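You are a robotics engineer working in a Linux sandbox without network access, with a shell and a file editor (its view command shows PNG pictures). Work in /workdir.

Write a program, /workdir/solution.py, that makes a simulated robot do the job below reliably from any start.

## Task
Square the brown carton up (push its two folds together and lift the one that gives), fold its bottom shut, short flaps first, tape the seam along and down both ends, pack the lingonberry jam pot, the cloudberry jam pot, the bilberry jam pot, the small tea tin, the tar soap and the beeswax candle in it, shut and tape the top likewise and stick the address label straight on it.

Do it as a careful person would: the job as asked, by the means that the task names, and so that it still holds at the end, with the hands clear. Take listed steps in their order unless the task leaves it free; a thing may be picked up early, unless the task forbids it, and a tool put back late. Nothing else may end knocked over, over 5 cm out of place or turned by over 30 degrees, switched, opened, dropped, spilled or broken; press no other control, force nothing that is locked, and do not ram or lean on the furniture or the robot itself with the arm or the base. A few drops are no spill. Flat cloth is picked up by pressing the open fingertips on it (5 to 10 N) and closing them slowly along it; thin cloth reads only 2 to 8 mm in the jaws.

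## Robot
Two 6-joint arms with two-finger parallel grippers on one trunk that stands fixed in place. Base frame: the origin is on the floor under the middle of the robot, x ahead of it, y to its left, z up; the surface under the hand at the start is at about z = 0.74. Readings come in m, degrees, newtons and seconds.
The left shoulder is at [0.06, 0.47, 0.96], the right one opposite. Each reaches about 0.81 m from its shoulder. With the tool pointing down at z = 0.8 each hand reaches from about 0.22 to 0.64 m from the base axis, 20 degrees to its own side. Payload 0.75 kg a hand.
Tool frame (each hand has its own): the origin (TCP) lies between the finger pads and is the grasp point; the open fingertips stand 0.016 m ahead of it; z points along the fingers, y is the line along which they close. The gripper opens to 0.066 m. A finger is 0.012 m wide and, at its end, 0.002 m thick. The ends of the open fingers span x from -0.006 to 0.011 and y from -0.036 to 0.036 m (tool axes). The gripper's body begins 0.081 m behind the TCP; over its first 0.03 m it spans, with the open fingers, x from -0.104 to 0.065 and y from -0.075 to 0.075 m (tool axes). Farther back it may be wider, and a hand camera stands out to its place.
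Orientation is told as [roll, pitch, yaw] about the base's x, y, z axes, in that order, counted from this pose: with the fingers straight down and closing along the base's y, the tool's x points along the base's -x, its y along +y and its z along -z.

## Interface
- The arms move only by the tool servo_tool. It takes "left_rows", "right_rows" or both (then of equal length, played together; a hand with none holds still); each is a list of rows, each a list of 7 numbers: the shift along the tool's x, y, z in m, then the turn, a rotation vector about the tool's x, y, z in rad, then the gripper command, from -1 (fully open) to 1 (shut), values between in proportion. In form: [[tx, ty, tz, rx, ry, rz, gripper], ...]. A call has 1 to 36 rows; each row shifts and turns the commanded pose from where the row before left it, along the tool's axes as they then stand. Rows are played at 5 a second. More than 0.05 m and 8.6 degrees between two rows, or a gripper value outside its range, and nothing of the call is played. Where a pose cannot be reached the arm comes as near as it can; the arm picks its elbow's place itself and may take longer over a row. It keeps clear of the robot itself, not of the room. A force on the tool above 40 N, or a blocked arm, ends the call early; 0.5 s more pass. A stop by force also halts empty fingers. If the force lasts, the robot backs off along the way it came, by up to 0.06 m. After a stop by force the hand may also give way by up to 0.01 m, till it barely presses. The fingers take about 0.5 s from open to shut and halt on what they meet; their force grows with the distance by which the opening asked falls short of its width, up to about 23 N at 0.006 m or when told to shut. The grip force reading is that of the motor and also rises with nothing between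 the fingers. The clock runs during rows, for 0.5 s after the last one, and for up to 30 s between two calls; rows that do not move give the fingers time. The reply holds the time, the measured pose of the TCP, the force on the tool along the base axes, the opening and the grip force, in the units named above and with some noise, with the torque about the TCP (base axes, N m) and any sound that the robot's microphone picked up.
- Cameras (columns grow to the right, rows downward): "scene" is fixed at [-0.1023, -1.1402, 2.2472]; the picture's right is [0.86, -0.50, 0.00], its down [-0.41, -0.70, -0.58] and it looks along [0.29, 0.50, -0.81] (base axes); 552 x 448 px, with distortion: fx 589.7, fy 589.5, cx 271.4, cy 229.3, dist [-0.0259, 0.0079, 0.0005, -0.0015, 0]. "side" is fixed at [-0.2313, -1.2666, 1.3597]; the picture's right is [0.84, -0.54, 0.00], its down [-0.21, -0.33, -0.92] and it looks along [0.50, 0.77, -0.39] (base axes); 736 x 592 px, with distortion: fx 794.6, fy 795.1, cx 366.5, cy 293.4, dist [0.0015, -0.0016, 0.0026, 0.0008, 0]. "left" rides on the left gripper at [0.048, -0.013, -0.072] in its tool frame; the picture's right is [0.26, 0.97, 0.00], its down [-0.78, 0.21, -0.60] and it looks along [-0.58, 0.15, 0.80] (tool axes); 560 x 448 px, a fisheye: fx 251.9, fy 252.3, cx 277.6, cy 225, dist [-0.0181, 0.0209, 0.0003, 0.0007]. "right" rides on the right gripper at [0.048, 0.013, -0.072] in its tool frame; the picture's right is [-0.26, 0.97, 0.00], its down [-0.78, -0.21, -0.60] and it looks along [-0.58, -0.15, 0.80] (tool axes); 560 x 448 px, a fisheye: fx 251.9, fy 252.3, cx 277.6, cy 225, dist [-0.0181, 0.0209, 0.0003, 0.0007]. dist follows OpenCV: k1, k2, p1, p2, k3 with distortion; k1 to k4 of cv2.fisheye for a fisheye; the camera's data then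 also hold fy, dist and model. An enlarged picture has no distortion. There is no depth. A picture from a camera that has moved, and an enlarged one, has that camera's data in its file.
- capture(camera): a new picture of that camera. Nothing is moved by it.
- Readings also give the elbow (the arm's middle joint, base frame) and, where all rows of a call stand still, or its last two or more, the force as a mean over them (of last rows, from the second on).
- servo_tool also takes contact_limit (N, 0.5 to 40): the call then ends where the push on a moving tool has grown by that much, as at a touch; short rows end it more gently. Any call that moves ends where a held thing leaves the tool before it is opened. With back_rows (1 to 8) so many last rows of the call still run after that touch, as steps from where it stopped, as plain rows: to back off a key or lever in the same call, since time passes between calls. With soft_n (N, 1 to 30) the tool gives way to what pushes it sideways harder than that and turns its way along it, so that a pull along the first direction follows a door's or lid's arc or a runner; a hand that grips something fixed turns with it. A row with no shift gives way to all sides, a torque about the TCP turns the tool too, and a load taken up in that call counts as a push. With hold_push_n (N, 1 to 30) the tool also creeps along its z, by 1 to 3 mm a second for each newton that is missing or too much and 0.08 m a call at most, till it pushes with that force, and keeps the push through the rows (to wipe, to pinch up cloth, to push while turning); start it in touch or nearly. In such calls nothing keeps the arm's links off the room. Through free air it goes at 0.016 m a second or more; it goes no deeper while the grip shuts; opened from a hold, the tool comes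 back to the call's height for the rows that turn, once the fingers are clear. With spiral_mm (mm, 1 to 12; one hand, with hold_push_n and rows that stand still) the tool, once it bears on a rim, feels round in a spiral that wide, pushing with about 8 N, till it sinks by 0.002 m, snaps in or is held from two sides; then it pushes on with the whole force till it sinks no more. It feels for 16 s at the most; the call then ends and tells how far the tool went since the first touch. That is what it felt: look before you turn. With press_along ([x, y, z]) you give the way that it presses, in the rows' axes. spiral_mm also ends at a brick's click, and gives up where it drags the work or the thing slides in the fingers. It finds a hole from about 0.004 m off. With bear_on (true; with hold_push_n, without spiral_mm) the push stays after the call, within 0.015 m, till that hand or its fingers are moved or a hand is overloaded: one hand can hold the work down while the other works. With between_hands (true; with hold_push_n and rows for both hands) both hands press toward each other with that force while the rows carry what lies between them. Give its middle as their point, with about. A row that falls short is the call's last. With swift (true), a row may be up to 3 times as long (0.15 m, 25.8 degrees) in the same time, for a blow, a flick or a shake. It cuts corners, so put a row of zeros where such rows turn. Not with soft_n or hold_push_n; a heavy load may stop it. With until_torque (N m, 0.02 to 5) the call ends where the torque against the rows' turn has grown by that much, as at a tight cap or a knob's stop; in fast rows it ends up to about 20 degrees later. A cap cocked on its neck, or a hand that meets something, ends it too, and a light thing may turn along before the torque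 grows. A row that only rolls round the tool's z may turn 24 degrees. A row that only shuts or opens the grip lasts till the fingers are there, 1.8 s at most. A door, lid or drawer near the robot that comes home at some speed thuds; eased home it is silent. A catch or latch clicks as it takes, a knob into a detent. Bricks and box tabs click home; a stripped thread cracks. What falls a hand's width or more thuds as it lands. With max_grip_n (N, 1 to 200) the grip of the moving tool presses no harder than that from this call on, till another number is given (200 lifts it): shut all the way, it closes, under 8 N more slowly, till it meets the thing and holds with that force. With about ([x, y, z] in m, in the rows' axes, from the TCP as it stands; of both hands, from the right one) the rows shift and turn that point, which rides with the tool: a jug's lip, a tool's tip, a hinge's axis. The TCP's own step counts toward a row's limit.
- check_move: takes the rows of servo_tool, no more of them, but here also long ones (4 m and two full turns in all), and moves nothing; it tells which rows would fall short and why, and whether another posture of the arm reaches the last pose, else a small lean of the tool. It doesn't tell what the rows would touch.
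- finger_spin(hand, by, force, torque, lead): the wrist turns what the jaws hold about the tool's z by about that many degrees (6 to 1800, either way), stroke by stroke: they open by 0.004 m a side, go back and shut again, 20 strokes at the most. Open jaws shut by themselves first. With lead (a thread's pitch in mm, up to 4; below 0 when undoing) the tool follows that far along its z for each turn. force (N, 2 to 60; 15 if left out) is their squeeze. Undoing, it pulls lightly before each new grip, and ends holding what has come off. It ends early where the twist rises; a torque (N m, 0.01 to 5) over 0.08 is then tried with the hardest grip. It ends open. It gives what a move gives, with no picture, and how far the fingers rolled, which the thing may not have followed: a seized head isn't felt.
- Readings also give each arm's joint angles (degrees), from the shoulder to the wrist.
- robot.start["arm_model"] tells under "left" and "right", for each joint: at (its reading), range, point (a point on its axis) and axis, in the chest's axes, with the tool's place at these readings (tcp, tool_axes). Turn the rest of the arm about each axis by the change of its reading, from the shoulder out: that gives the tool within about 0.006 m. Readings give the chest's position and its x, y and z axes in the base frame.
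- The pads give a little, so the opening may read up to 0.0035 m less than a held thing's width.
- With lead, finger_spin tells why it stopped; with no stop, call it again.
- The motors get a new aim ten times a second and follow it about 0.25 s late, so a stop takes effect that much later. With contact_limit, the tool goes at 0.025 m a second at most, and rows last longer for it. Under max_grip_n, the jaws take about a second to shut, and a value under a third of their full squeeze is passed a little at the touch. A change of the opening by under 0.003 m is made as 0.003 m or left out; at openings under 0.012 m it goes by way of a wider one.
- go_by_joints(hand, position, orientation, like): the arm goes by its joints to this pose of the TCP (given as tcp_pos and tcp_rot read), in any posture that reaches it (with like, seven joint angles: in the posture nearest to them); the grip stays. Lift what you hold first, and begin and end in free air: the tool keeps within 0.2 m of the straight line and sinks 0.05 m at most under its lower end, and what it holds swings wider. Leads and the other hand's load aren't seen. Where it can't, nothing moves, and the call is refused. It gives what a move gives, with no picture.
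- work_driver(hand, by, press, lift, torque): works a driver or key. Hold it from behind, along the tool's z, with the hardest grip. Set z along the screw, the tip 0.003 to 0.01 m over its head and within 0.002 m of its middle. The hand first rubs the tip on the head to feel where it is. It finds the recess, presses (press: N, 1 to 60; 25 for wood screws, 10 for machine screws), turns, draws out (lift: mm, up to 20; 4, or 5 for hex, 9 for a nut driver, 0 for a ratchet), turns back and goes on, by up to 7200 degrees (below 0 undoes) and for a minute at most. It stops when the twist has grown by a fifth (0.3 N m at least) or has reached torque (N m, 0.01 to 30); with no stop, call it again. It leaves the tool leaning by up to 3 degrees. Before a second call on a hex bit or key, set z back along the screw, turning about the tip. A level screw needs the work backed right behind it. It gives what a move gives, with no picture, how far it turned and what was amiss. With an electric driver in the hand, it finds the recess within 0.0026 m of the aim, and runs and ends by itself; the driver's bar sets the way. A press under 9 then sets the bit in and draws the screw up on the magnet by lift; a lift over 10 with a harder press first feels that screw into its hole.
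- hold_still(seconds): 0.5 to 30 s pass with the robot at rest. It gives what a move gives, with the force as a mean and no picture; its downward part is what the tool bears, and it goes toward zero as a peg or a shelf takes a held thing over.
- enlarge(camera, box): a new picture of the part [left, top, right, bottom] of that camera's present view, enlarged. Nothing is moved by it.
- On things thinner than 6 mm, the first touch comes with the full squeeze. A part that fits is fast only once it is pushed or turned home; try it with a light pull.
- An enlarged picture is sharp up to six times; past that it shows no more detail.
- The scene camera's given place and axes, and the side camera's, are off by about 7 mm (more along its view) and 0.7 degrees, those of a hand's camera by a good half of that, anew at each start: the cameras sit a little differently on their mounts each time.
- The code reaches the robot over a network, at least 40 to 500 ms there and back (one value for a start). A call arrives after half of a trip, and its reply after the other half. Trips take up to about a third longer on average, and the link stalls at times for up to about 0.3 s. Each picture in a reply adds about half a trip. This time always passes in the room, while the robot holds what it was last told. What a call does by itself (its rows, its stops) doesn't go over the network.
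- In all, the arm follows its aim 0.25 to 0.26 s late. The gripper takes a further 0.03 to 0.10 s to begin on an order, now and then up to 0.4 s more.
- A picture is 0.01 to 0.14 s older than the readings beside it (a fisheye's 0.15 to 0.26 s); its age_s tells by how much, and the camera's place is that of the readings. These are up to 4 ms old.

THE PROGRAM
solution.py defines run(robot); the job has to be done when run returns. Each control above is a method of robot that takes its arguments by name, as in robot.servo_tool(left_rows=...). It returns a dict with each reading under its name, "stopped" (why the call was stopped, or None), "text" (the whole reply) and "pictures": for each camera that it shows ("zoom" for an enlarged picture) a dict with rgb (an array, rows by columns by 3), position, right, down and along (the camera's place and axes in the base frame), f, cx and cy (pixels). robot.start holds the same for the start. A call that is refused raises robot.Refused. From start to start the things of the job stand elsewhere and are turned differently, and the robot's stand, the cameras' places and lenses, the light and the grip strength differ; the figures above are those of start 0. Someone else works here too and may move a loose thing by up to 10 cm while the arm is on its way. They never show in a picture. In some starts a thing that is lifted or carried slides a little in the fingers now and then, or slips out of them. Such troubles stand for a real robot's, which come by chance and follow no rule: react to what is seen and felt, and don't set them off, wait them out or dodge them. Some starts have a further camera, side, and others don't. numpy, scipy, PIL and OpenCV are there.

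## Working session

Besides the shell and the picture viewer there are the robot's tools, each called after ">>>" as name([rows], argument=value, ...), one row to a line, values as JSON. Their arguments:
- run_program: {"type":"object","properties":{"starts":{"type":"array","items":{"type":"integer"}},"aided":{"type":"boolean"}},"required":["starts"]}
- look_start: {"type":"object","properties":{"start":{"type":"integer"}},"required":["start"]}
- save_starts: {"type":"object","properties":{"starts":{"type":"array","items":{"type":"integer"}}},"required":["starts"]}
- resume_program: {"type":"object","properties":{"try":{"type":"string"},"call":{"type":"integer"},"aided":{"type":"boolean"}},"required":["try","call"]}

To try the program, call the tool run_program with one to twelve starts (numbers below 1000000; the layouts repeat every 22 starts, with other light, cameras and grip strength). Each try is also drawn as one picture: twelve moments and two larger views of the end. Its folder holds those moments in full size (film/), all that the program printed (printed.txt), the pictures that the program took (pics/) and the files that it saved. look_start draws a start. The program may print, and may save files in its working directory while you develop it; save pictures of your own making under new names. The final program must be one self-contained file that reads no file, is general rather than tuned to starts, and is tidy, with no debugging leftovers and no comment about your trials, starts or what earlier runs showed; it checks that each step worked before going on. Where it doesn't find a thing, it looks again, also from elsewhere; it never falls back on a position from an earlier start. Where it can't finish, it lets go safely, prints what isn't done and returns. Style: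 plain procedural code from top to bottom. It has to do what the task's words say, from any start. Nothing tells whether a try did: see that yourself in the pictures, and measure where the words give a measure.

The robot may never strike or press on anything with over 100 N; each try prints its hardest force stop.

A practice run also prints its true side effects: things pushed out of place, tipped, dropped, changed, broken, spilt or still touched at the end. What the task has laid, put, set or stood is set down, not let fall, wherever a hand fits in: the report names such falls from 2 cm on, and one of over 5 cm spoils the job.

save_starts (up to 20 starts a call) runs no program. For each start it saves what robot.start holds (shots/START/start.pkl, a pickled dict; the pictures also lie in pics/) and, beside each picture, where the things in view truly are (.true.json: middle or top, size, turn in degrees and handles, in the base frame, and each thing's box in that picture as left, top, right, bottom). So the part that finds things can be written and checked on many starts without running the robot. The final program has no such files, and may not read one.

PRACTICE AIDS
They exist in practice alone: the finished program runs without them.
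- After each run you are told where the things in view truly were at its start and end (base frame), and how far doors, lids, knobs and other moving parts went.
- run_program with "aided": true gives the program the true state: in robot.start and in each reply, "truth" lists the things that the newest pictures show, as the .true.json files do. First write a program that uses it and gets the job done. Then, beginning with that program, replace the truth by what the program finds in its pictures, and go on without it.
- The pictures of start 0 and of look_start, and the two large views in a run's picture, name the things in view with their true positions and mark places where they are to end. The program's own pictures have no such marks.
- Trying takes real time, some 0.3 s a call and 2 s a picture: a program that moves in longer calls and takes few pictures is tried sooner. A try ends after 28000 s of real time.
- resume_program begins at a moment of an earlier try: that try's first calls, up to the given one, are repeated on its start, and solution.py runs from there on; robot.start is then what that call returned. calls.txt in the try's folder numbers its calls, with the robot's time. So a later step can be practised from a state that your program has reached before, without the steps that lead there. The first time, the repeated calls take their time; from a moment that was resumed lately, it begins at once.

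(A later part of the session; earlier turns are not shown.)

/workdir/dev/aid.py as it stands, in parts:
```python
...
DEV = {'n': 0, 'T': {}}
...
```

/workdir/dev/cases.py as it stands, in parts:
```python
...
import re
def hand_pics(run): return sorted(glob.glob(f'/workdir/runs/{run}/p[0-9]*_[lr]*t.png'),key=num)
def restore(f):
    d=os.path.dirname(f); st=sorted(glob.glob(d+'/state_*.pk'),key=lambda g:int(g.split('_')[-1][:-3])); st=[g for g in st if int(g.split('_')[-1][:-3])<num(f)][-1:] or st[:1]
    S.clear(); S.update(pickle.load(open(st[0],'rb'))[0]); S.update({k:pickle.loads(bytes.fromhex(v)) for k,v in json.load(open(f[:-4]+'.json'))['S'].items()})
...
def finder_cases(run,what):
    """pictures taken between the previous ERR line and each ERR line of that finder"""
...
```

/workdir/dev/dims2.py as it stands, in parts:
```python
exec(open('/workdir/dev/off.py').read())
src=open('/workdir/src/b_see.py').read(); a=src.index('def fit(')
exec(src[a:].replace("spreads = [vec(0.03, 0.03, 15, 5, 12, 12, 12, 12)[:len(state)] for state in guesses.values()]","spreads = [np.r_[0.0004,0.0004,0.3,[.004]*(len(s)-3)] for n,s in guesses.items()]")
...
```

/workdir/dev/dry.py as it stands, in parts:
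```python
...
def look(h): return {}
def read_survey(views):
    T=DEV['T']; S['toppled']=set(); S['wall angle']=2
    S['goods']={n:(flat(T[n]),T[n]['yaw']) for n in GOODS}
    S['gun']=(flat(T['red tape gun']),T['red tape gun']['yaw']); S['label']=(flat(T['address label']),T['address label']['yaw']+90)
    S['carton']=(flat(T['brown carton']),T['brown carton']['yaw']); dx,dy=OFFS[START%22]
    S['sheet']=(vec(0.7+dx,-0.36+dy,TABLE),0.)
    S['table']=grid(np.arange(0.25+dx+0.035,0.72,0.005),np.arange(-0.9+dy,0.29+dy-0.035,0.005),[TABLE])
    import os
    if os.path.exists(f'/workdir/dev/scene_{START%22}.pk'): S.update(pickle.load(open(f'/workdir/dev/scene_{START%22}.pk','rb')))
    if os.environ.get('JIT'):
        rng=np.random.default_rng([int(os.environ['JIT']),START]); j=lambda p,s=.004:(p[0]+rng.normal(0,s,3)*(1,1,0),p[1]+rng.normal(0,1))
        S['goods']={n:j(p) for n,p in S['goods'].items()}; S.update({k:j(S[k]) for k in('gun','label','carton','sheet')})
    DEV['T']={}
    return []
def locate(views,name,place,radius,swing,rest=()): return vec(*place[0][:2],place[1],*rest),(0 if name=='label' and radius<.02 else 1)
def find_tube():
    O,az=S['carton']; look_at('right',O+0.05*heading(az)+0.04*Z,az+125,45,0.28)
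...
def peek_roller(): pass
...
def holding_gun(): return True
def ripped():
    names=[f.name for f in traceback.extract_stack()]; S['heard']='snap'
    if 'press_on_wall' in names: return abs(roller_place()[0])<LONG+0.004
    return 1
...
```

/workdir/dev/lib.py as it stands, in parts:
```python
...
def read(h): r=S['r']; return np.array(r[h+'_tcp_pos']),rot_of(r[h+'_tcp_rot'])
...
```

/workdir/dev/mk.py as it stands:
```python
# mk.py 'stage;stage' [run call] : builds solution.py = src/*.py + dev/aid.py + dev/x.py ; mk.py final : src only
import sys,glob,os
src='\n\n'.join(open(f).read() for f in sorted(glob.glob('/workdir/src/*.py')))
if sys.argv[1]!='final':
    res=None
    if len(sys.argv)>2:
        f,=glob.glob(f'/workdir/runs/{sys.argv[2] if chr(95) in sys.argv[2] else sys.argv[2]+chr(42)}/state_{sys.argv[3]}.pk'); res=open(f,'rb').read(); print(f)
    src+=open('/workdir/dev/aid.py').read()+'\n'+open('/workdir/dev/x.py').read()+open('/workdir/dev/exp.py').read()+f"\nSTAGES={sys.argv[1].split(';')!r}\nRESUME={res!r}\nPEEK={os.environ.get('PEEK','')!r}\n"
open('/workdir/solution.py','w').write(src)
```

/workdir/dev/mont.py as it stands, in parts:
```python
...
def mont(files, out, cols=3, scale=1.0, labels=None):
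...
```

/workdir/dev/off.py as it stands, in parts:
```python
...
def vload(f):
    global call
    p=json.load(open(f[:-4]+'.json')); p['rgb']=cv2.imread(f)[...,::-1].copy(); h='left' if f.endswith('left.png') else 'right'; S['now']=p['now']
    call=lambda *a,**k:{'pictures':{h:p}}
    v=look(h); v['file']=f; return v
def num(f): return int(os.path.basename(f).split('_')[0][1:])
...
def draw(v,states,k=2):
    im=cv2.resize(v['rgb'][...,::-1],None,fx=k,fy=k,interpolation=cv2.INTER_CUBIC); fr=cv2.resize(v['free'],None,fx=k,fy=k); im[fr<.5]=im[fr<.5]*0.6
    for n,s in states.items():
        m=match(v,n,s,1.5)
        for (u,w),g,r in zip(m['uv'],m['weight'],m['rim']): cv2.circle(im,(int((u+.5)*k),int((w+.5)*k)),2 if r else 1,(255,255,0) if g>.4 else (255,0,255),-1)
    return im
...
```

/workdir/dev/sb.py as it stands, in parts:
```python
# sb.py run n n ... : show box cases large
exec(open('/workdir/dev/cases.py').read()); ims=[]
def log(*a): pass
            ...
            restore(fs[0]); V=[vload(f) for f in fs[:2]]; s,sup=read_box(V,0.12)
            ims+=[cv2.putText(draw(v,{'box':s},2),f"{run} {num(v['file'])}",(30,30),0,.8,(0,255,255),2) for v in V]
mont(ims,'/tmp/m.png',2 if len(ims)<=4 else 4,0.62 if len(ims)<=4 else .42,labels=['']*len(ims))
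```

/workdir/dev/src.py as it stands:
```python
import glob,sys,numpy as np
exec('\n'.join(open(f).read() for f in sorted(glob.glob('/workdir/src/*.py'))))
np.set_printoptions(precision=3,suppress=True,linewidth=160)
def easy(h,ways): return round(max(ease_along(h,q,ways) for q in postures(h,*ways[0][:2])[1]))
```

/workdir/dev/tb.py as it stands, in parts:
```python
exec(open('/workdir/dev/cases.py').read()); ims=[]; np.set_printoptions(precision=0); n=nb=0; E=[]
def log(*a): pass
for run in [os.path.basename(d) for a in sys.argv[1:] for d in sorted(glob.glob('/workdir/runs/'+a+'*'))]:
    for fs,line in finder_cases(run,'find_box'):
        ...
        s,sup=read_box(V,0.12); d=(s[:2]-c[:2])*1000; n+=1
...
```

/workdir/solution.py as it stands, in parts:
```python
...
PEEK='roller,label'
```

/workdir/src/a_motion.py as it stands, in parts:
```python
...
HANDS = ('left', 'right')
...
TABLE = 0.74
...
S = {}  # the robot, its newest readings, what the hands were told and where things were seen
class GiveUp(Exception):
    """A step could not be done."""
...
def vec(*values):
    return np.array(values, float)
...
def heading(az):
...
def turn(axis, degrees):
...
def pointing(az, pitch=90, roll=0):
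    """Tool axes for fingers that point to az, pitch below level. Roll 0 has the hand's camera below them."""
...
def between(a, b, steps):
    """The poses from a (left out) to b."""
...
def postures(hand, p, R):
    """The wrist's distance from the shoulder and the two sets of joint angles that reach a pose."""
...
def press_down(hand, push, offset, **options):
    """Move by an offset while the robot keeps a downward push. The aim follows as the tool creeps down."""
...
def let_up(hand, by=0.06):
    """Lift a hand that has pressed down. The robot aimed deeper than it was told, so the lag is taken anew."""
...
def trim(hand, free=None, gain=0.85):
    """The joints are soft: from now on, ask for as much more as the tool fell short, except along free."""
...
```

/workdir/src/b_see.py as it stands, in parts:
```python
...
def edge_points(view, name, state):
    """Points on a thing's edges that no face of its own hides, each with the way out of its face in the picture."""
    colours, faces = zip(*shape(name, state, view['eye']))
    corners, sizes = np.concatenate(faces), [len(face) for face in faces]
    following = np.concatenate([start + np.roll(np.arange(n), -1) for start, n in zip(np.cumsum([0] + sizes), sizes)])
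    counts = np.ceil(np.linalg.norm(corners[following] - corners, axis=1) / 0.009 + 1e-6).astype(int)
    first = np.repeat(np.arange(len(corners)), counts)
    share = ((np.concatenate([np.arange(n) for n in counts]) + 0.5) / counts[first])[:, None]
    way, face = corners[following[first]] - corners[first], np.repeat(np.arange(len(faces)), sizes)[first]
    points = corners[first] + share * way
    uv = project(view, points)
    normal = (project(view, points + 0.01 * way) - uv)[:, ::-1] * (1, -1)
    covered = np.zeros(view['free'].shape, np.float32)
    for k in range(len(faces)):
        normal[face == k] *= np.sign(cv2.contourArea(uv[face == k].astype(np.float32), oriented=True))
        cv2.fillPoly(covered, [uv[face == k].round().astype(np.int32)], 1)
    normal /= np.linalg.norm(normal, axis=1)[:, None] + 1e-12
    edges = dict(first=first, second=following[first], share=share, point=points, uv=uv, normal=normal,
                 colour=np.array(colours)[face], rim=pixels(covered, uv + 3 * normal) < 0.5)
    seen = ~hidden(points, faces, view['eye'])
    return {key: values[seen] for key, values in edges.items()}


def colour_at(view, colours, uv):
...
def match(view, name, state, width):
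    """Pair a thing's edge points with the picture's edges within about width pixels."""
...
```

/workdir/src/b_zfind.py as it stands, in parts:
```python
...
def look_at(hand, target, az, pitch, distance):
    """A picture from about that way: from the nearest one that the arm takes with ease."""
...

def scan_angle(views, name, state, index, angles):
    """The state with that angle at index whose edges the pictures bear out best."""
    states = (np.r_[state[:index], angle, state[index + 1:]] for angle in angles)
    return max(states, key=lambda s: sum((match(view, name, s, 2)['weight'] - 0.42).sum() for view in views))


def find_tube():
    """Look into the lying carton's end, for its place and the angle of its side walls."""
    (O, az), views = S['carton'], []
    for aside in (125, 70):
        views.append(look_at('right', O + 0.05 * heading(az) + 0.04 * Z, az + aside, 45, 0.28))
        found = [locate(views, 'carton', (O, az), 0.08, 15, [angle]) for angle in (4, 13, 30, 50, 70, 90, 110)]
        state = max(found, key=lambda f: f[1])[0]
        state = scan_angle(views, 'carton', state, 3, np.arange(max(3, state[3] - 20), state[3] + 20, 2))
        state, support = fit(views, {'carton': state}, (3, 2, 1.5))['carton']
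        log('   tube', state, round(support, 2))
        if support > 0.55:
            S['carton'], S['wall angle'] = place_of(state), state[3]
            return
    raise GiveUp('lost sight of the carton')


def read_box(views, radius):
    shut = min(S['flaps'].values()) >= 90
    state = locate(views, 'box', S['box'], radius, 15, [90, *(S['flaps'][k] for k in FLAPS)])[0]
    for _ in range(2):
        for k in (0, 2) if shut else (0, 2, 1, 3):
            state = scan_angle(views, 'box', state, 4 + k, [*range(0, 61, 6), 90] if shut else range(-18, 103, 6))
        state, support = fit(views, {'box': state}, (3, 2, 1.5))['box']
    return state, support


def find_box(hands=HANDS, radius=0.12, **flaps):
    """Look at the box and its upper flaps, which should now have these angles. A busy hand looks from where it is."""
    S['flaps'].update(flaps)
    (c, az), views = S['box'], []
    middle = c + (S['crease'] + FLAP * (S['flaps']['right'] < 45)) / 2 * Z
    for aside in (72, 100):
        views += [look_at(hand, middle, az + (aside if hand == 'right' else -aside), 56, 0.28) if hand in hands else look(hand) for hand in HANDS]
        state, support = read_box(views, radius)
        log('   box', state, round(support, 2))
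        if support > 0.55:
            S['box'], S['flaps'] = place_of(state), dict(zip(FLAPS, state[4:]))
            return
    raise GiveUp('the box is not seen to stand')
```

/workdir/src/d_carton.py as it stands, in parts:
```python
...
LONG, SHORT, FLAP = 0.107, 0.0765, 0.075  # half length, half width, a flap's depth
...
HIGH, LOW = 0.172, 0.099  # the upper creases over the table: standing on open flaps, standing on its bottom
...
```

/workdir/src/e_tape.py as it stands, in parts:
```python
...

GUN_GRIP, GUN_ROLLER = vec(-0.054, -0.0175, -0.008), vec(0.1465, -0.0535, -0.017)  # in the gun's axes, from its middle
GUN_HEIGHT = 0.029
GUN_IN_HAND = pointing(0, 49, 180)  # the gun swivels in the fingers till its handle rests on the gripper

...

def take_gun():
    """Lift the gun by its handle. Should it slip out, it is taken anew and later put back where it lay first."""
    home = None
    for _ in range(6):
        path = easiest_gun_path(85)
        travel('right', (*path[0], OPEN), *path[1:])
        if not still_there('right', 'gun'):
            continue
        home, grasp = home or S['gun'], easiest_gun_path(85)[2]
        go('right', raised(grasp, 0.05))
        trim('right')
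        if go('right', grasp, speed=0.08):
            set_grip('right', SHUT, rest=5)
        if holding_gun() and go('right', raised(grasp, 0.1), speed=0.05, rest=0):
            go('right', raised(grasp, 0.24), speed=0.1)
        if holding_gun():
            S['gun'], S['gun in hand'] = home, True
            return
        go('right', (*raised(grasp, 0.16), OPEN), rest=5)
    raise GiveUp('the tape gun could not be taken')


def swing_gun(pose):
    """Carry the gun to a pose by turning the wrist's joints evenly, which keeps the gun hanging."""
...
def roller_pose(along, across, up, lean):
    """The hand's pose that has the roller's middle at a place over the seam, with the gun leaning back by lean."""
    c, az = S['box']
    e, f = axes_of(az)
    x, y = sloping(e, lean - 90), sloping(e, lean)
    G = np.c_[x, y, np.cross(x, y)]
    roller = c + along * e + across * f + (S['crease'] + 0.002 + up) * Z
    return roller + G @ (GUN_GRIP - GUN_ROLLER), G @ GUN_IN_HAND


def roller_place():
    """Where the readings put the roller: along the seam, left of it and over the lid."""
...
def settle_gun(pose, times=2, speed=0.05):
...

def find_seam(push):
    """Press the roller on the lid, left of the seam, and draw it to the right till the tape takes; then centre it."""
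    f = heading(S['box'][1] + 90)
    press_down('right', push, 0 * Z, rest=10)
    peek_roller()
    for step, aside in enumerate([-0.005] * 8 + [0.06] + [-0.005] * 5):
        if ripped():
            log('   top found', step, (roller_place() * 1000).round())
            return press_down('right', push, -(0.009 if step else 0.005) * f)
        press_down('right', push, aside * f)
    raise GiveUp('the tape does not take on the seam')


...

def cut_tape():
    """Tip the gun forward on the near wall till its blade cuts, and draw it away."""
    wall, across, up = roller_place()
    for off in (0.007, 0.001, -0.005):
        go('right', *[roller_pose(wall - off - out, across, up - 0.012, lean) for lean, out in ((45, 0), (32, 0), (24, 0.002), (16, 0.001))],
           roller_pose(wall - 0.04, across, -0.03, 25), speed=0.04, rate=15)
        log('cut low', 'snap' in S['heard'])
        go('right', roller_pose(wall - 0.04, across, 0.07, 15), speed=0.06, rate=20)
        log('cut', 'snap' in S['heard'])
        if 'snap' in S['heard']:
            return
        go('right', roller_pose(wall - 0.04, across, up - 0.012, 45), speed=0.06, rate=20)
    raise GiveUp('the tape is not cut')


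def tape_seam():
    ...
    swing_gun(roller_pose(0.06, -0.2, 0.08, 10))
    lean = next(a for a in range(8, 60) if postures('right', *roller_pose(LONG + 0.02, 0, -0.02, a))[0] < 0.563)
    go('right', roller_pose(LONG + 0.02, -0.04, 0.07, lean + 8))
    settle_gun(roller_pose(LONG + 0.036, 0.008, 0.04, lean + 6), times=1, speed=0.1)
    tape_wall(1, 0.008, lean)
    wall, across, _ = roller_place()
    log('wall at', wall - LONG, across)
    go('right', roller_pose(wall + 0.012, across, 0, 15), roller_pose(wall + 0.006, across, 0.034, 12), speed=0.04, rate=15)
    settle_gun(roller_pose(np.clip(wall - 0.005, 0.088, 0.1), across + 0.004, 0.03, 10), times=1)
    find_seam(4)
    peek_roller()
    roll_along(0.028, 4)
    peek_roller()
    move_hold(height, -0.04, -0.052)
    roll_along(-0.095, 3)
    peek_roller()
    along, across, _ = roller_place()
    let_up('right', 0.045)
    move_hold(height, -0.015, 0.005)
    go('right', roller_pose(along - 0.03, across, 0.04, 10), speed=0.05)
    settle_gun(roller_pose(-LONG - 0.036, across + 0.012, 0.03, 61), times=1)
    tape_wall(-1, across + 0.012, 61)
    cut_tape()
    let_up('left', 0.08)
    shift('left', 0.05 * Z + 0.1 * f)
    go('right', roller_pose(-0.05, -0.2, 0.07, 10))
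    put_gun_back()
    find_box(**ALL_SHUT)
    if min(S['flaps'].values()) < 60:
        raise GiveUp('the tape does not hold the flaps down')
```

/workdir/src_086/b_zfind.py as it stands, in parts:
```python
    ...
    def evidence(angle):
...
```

View /tmp/m.png

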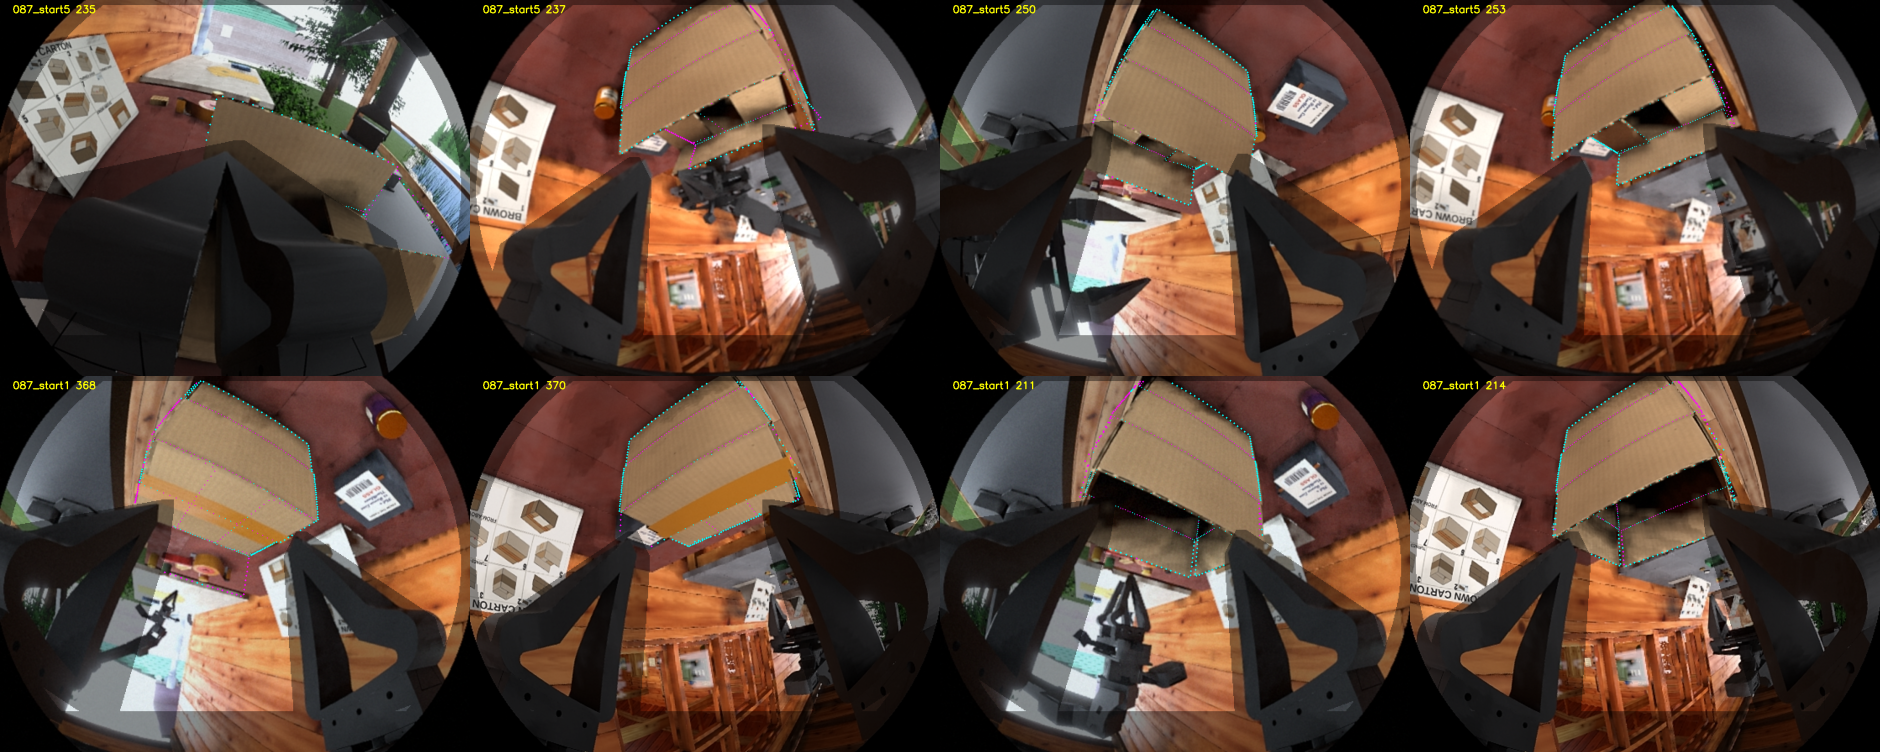

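```bash
cd /workdir && cat > /tmp/t.py <<'EOF'
exec(open('/workdir/dev/src.py').read())
for c,h in (((.37,-.115),.125),((.33,-.13),.125),((.41,-.115),.125),((.37,-.25),.09),((.37,-.115),.05)):
    m=vec(*c,TABLE+h); print(c,h)
    for hand,sg in (('right',1),('left',-1)):
        for d in (.3,.35):
            print(' ',hand,d,' | '.join(' '.join('%3d'%easy(hand,[(m-d*pointing(-5+sg*a,p)[:,2],pointing(-5+sg*a,p))]) for p in (45,55,65,75,85)) for a in (20,35,50,72)))
EOF
python3 /tmp/t.py
```

```text
(0.37, -0.115) 0.125
  right 0.3  44  43  36  25   3 |  31  47  43  28   5 |  25  43  46  30   6 |  31  47  43  29   5
  right 0.35  34  33  27  13 -13 |  36  43  34  18 -11 |  30  49  37  20 -10 |  36  43  34  18 -11
  left 0.3  47  19 -11 -42 -73 |  47  41   3 -34 -70 |  32  54  11 -30 -69 |  39  49   8 -32 -70
  left 0.35  43  12 -20 -53 -86 |  54  37  -4 -44 -83 |  39  50   4 -40 -82 |  46  45   1 -42 -82
(0.33, -0.13) 0.125
  right 0.3  37  38  34  25  11 |  30  44  41  29  13 |  23  39  45  31  13 |  26  42  43  30  13
  right 0.35  27  28  25  15  -6 |  33  37  31  19  -3 |  28  46  35  21  -2 |  32  41  33  20  -2
  left 0.3  39  14 -14 -43 -72 |  51  38   2 -34 -69 |  35  53  12 -29 -68 |  35  53  11 -29 -68
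  left 0.35  34   7 -23 -54 -85 |  57  33  -6 -44 -82 |  42  50   5 -39 -80 |  43  49   4 -39 -80
(0.41, -0.115) 0.125
  right 0.3  44  47  38  24  -6 |  32  50  44  27  -4 |  27  46  47  29  -4 |  36  53  42  26  -5
  right 0.35  40  38  29  10 -22 |  36  48  35  16 -20 |  31  51  38  18 -19 |  40  44  33  14 -21
  left 0.3  46  16 -16 -48 -81 |  44  37  -2 -41 -78 |  31  47   4 -38 -77 |  42  38  -1 -41 -78
  left 0.35  43  11 -24 -59 -93 |  50  33  -9 -51 -91 |  38  44  -2 -47 -89 |  49  35  -8 -50 -90
(0.37, -0.25) 0.09
  right 0.3  20  32  44  36  24 |  13  27  43  37  24 |  14  28  43  37  24 |  28  38  40  33  23
  right 0.35  22  33  34  26  14 |   9  34  38  28  14 |  16  35  37  27  14 |  24  29  30  24  13
  left 0.3  -6 -31 -59 -89 -119 |  29  -5 -42 -79 -116 |  35  11 -31 -73 -114 |  34  12 -31 -73 -114
  left 0.35  -7 -34 -65 -97 -129 |  32  -6 -46 -86 -125 |  39  12 -34 -80 -124 |  38  13 -34 -79 -123
(0.37, -0.115) 0.05
  right 0.3  33  44  50  40  25 |  19  34  51  43  26 |  11  29  48  45  27 |  18  33  51  43  26
  right 0.35  37  45  41  30  13 |  22  38  48  34  15 |  15  33  51  36  16 |  22  38  48  34  15
  left 0.3  50  38   9 -23 -54 |  37  49  24 -14 -52 |  19  40  33  -9 -50 |  27  44  29 -11 -51
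  left 0.35  54  34   2 -31 -65 |  43  56  19 -22 -62 |  26  46  29 -17 -61 |  34  50  25 -19 -61
```

```bash
cd /workdir && cat > dev/st.py <<'EOF'
exec(open('/workdir/dev/cases.py').read()); ims=[]
def log(*a): pass
for run in [os.path.basename(d) for a in sys.argv[1:] for d in sorted(glob.glob('/workdir/runs/'+a+'*'))]:
    for fs,line in finder_cases(run,'find_tube'):
        restore(fs[0]); V=[vload(f) for f in fs]; it=iter(V); look_at=lambda *a,**k: next(it)
        try: find_tube()
        except Exception as e: print(repr(e))
        s=vec(*S['carton'][0][:2],S['carton'][1],S['wall angle'])
        ims+=[cv2.putText(draw(v,{'carton':s},2),f"{run} {num(v['file'])}",(30,30),0,.8,(0,255,255),2) for v in V]
mont(ims,'/tmp/m.png',3,.5,labels=['']*len(ims))
EOF
python3 dev/st.py 087
```

```text
(no output)
```

View /tmp/m.png

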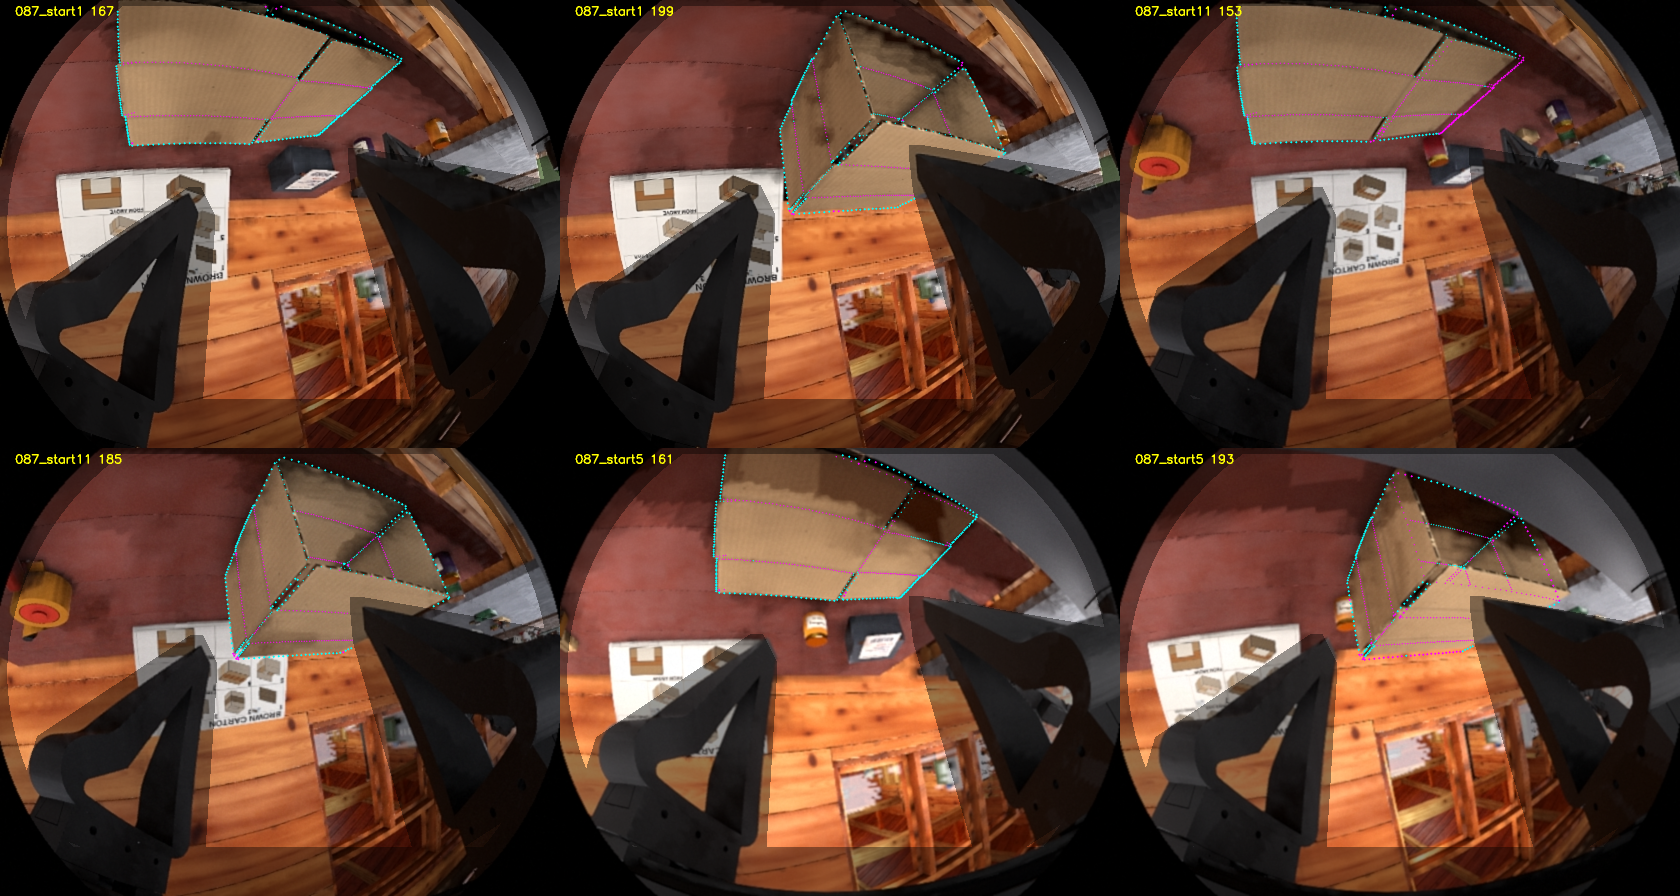

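```bash
cd /workdir && cat > /tmp/ed2.py <<'EOF'
p='/workdir/src/e_tape.py'; s=open(p).read()
s=s.replace("vec(0.1465, -0.0535, -0.017)","vec(0.1455, -0.0535, -0.031)").replace("pointing(0, 49, 180)","pointing(0, 52, 180)")
a=s.index("def find_seam("); b=s.index("def cut_tape(")
s=s[:a]+'''def find_seam(along, left, push):
    """Press the roller on the lid, left of the seam, and draw it to the right till the tape takes; then centre it.

    Pressed and drawn to the left, the gun would swivel in the fingers."""
    f = heading(S['box'][1] + 90)
    for farther in (0, 0.02, 0.04):
        settle_gun(roller_pose(along, left + farther, 0.03, 10), times=1)
        ripped()
        press_down('right', push, 0 * Z, rest=10)
        peek_roller()
        for step in range(8 if holding_gun() else 0):
            if ripped():
                log('   top found', step, (roller_place() * 1000).round())
                return press_down('right', push, -(0.008 if step else 0.004) * f)
            press_down('right', push, -0.005 * f)
        let_up('right', 0.03)
    raise GiveUp('the tape does not take on the seam')


def roll_along(to, push):
    """Roll over the lid with a steady push till the tape has taken at to. Where it doesn't, seek the seam anew."""
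    e = heading(S['box'][1])
    for _ in range(5):
        press_down('right', push, 0 * Z, rest=6)
        along, left, level = roller_place()
        taken, up = along, level
        while along > taken - 0.032 and not (along < -0.085 and up < level - 0.007):
            press_down('right', push, -0.012 * e, speed=0.04)
            before, (along, across, up), count = along, roller_place(), ripped()
            log('   top at', (roller_place() * 1000).round(), count)
            taken, left = (along, across) if count else (taken, left)
            if taken < to:
                return
            if along > before - 0.004:
                break
            trim('right', free=e, gain=0.4)
        if taken < to + 0.012:
            return
        peek_roller()
        let_up('right', 0.03)
        find_seam(max(taken - 0.023, -0.096), left + 0.016, push)
        if roller_place()[0] < to:
            return
    raise GiveUp('the tape does not take all along the seam')


'''+s[b:]
s=s.replace("""    settle_gun(roller_pose(np.clip(wall - 0.005, 0.088, 0.1), across + 0.004, 0.03, 10), times=1)
    find_seam(4)
""","""    find_seam(0.087, across + 0.004, 4)
""").replace("roll_along(-0.095, 3)","roll_along(-0.086, 3)")
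open(p,'w').write(s)

p='/workdir/src/b_zfind.py'; s=open(p).read()
s=s.replace("O + 0.05 * heading(az) + 0.04 * Z, az + aside, 45, 0.28)","O + 0.05 * heading(az) + 0.02 * Z, az + aside, 55, 0.35)")
s=s.replace("""    for aside in (72, 100):
        views += [look_at(hand, middle, az + (aside if hand == 'right' else -aside), 56, 0.28) if hand in hands else look(hand) for hand in HANDS]""",
"""    for aside in (45, 85):
        views += [look_at(hand, middle, az + side * aside, pitch, 0.34) if hand in hands else look(hand)
                  for hand, side, pitch in zip(HANDS, (-1, 1), (52, 60))]""")
open(p,'w').write(s)

p='/workdir/dev/x.py'; s=open(p).read()
s+='''
_fb,_ft=find_box,find_tube
def extra(hand,target,az,pitch,d,tag):
    st=DEV['stage']; DEV['stage']='X'+tag; look_at(hand,target,az,pitch,d); DEV['stage']=st
def find_box(hands=HANDS,radius=0.12,**flaps):
    _fb(hands,radius,**flaps)
    if 'views' in PEEK and (DEV['stage']!='pack' or len(S['goods'])>3):
        c,az=S['box']; m=c+(S['crease']+FLAP*(S['flaps']['right']<45))/2*Z
        for tag,a,p,d in (('a',25,60,.34),('b',45,75,.3),('c',75,62,.34)): extra('right',m,az+a,p,d,tag)
def find_tube():
    _ft()
    if 'views' in PEEK:
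        O,az=S['carton']
        for tag,a,p,d in (('d',100,65,.34),('e',150,55,.35)): extra('right',O+.05*heading(az)+.02*Z,az+a,p,d,tag)
'''
open(p,'w').write(s)
p='/workdir/dev/cases.py'; s=open(p).read()
s=s.replace("def hand_pics(run): return sorted(glob.glob(f'/workdir/runs/{run}/p[0-9]*_[lr]*t.png'),key=num)","def hand_pics(run,x=False): return sorted([f for f in glob.glob(f'/workdir/runs/{run}/p[0-9]*_[lr]*t.png') if ('_X' in f)==x],key=num)")
open(p,'w').write(s)
EOF
python3 /tmp/ed2.py; PEEK=roller,label,views python3 dev/mk.py "$(cat dev/ALL)"; python3 dev/dry.py 1 5 9 12 15
```

```text
1 cpu 4 M8 P2 | label plan ('right', (38, 0, -90)) | ==== end 685 t1462 03:20:07
5 cpu 15 M6 P3 | label plan ('right', (38, 0, 90)) | ==== end 671 t1445 03:20:22 | NEAR cloud r place_carton 9 | NEAR fix r lift_tube 10
9 cpu 5 M6 P2 | label plan ('left', (30, 20, 90)) | ==== end 651 t1389 03:20:27 | E r cut_tape -56
12 cpu 4 M7 P2 | label plan ('left', (30, -20, -90)) | ==== end 667 t1417 03:20:32 | E l begin_left_flap -2 | E l fold_long_flaps -2 | E r cut_tape -28
15 cpu 5 M7 P1 | label plan ('right', (30, 0, 90)) | ==== end 658 t1415 03:20:37 | E r take_gun -16 | E r swing_gun -16 | E r put_gun_back -8
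```

```bash
cd /workdir && cat > /tmp/ed3.py <<'EOF'
p='/workdir/src/b_see.py'; s=open(p).read()
s=s.replace("""    covered = np.zeros(view['free'].shape, np.float32)
    for k in range(len(faces)):
        normal[face == k] *= np.sign(cv2.contourArea(uv[face == k].astype(np.float32), oriented=True))
        cv2.fillPoly(covered, [uv[face == k].round().astype(np.int32)], 1)
""","""    covered, breadth = np.zeros(view['free'].shape, np.float32), np.zeros(len(faces))
    for k in range(len(faces)):
        outline = uv[face == k].astype(np.float32)
        breadth[k] = 2 * cv2.contourArea(outline, oriented=True) / (cv2.arcLength(outline, True) + 1e-9)
        cv2.fillPoly(covered, [outline.round().astype(np.int32)], 1)
    normal *= np.sign(breadth)[face, None]
""").replace("""                 colour=np.array(colours)[face], rim=""","""                 colour=np.array(colours)[face], breadth=np.abs(breadth)[face], rim=""")
open(p,'w').write(s)
p='/workdir/src/b_zfind.py'; s=open(p).read()
s=s.replace('''def scan_angle(''','''def evidence(m):
    """How much a match speaks for its state. Faces that are seen edge on tell nothing."""
    foreign = m['rim'] * (1 - colour_at(m['view'], m['colour'], m['uv'] - 4 * m['normal']))
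    return (m['weight'] - 0.42 - KF * foreign) @ np.clip(m['breadth'] / KB - 0.4, 0, 1)

import os; KF=float(os.environ.get('KF',0.5)); KB=float(os.environ.get('KB',10))
def scan_angle(''').replace("sum((match(view, name, s, 2)['weight'] - 0.42).sum() for view in views)","sum(evidence(match(view, name, s, 2)) for view in views)")
open(p,'w').write(s)
EOF
python3 /tmp/ed3.py; (python3 dev/tb.py 087 > /tmp/o1 &  KF=0.5 KB=16 python3 dev/tb.py 087 > /tmp/o2; wait); cat /tmp/o1; tail -1 /tmp/o2; V=1 python3 dev/dry.py 9 | grep -B2 -A3 "LOW EASE" | head -12 | cut -c1-170
```

```text
087_start1 211  [-9.  2.] 0.5 90 [ 2. -3.  4. -3.] true [-1.  0.  0.  1.] exp [0. 0. 0. 0.] 0.69 1.6s BAD
087_start1 368  [-2.  2.] 0.5 89 [ 0. 83. 87. 87.] true [90. 90. 90. 90.] exp [90. 90. 90. 90.] 0.75 0.7s BAD
087_start5 235  [-21.  -2.] 0.1 99 [ 2. 48. 91. 96.] true [-1. 88. 31. 80.] exp [ 1. 85. 35. 85.] 0.60 1.4s BAD
087_start5 259  [-1.  2.] -0.1 91 [  2.  80.  15. -12.] true [-1. 76. 14. 82.] exp [ 2. 80. 15. 55.] 0.89 1.5s BAD
087_start5 294  [-0.  1.] 0.2 90 [ 4. 85. 17. -0.] true [ 1. 80. 16. 79.] exp [ 3. 83. 17. -7.] 0.89 1.6s BAD
087_start5 303  [0. 2.] 0.3 91 [ 3. 82. 17.  1.] true [ 1. 78. 16. 81.] exp [ 4. 85. 17. 55.] 0.89 1.6s BAD
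087_start5 327  [-6. -2.] -1.3 87 [ 6. 89. 36. -2.] true [ 1. 86. 36. 85.] exp [ 3. 85. 35. 85.] 0.60 1.4s BAD
087_start5 443  [-1.  2.] -0.6 90 [62. 85. 91. 87.] true [90. 90. 90. 90.] exp [90. 90. 90. 90.] 0.84 0.7s BAD
29 cases 8 bad; mean [-1.9  1.5 -0.2  0.8] sd [4.4 1.8 0.5 0.1]
29 cases 13 bad; mean [-2.   1.4 -0.1  0.8] sd [4.6 1.9 0.5 0.1]
[599] t1268 press_on_wall:1702 r p [ 0.125 -0.095  0.957] e [0 0 0] [0 0 0] b [0 0 0] F [-1  0  1] gap 47 j [ 104    0  144 -111   55   79]
wall -1 True 61 0
LOW EASE -56 right cut_tape:1784
[600] t1275 cut_tape:1784 r p [ 0.19  -0.1    1.007] e [0 0 0] [0 0 0] b [0 0 0] F [-1  0  1] gap 47 j [ 74 -18 137 -48   8  21]
cut low True
[601] t1278 cut_tape:1787 r p [ 0.225 -0.103  1.113] e [0 0 0] [0 0 0] b [0 0 0] F [-1  0  1] gap 47 j [ 61 -22 117  19  33 -43]
```

```bash
cd /workdir && sed -i "s/    if min(S\['flaps'\].values()) < 60:/    if max(S['flaps']['left'], S['flaps']['right']) < 65:/" src/e_tape.py && sed -i "s/\[\*range(0, 61, 6), 90\] if shut/[*range(30, 61, 6), 90] if shut/" src/b_zfind.py && cat > /tmp/t.py <<'EOF'
exec(open('/workdir/dev/src.py').read())
for cr in (HIGH,LOW):
  for x in (.33,.37,.41):
    for y in (-.115,-.145):
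        S.update(box=(vec(x,y,TABLE),-5.),crease=cr); w=-.112
        W=[roller_pose(w-.007-o,0,-.027,l) for l,o in ((61,0),(45,0),(32,0),(24,.002),(16,.001))]+[roller_pose(w-.04,0,-.03,25),roller_pose(w-.04,0,.07,15),roller_pose(-.05,-.2,.07,10)]
        out=[]
        for p in W: out.append('%d/%d'%tuple(max(postures('right',*p)[1],key=lambda q:q[4])[[3,4]]))
        print(cr,x,y,out)
EOF
python3 /tmp/t.py
```

```text
0.172 0.33 -0.115 ['-88/64', '-75/46', '-51/31', '-23/26', '9/28', '-39/31', '0/46', '52/92']
0.172 0.33 -0.145 ['-85/67', '-73/49', '-48/33', '-18/28', '15/30', '-37/33', '2/48', '53/100']
0.172 0.37 -0.115 ['-93/57', '-76/37', '-39/23', '-2/23', '25/29', '-24/24', '10/46', '51/90']
0.172 0.37 -0.145 ['-91/60', '-74/39', '-33/24', '4/25', '29/33', '-18/26', '14/49', '53/96']
0.172 0.41 -0.115 ['-100/50', '-77/27', '-18/17', '17/23', '35/32', '-2/21', '19/48', '51/88']
0.172 0.41 -0.145 ['-98/51', '-73/27', '-8/18', '23/26', '39/36', '4/23', '23/51', '52/93']
0.099 0.33 -0.115 ['-96/65', '-93/45', '-80/24', '-51/12', '21/12', '-67/20', '-1/33', '52/84']
0.099 0.33 -0.145 ['-93/67', '-90/47', '-76/25', '-40/13', '29/15', '-62/21', '2/35', '52/92']
0.099 0.37 -0.115 ['-104/60', '-101/37', '-83/14', '-8/7', '46/16', '-56/11', '14/33', '52/81']
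0.099 0.37 -0.145 ['-102/62', '-98/37', '-75/13', '11/8', '50/20', '-45/11', '18/36', '52/88']
0.099 0.41 -0.115 ['-114/56', '-112/29', '-86/5', '45/9', '56/22', '-11/5', '25/35', '52/80']
0.099 0.41 -0.145 ['-113/57', '-111/28', '-59/3', '52/13', '58/26', '14/7', '30/38', '52/85']
```

```bash
cd /workdir && cat > /tmp/t.py <<'EOF'
exec(open('/workdir/dev/src.py').read())
def rp(a,up,lean,cant,yaw):
    p,R=roller_pose(a,0,up,lean); c,az=S['box']; e=heading(az); ro=c+a*e+(S['crease']+.002+up)*Z; T=turn(Z,yaw)@turn(e,cant); return ro+T@(p-ro),T@R
for cant,yaw in ((0,0),(-8,0),(8,0),(0,8),(0,-8),(8,8),(-8,-8),(-8,8),(8,-8)):
  out=[]
  for cr in (HIGH,LOW):
    for x in (.33,.37,.39,.41):
        S.update(box=(vec(x,-.125,TABLE),-5.),crease=cr); w=-.112
        W=[rp(w-.007-o,-.027,l,cant,yaw) for l,o in ((61,0),(45,0),(32,0),(24,.002),(16,.001))]+[rp(w-.04,-.03,25,cant,yaw),rp(w-.04,.07,15,cant,yaw)]
        out.append('%3d'%min(max(q[4] for q in postures('right',*p)[1]) for a,b in zip(W,W[1:]) for p in between(a,b,10)))
  print(cant,yaw,' '.join(out))
S.update(box=(vec(.37,-.125,TABLE),0.),crease=LOW); print(rp(0,0,10,0,0)[0],rp(0,0,10,8,0)[0])
EOF
python3 /tmp/t.py
```

```text
0 0  26  22  20  17  10   7   4   2
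-8 0  36  32  30  28  21  18  16  14
8 0  16  11   9   6   1   2   2   7
0 8  22  17  14  10   6   1   1   4
0 -8  29  26  24  22  14  10   9   7
8 8  12   6   2   1   0  12  15  19
-8 -8  39  36  35  33  24  22  21  19
-8 8  32  27  24  21  17  13  10   7
8 -8  19  15  13  11   5   1   3   4
[ 0.371 -0.148  1.044] [ 0.371 -0.176  1.039]
```

```bash
cd /workdir && python3 - <<'EOF'
p='/workdir/src/e_tape.py'; s=open(p).read()
s=s.replace("""    G = np.c_[x, y, np.cross(x, y)]
""","""    G = turn(e, S['cant']) @ np.c_[x, y, np.cross(x, y)]
""")
s=s.replace("""    take_gun()
    swing_gun(""","""    take_gun()
    S['cant'] = 0
    swing_gun(""")
s=s.replace("""    settle_gun(roller_pose(-LONG - 0.036, across + 0.012""","""    S['cant'] = -8  # keeps the wrist from straightening during the cut
    settle_gun(roller_pose(-LONG - 0.036, across + 0.012""")
open(p,'w').write(s)
EOF
PEEK=roller,label,views python3 dev/mk.py "$(cat dev/ALL)"; python3 dev/dry.py 9 12 16 10
```

```text
9 cpu 4 M6 P2 | label plan ('left', (30, 20, 90)) | ==== end 651 t1389 03:22:42
12 cpu 4 M7 P2 | label plan ('left', (30, -20, -90)) | ==== end 668 t1418 03:22:47 | E l begin_left_flap -2 | E l fold_long_flaps -2
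16 cpu 4 M7 P2 | label plan ('left', (30, 35, 90)) | ==== end 665 t1414 03:22:51
10 cpu 5 M7 P2 | label plan ('right', (30, 20, 90)) | ==== end 675 t1451 03:22:56 | NEAR bilbe l pop_open 8
```

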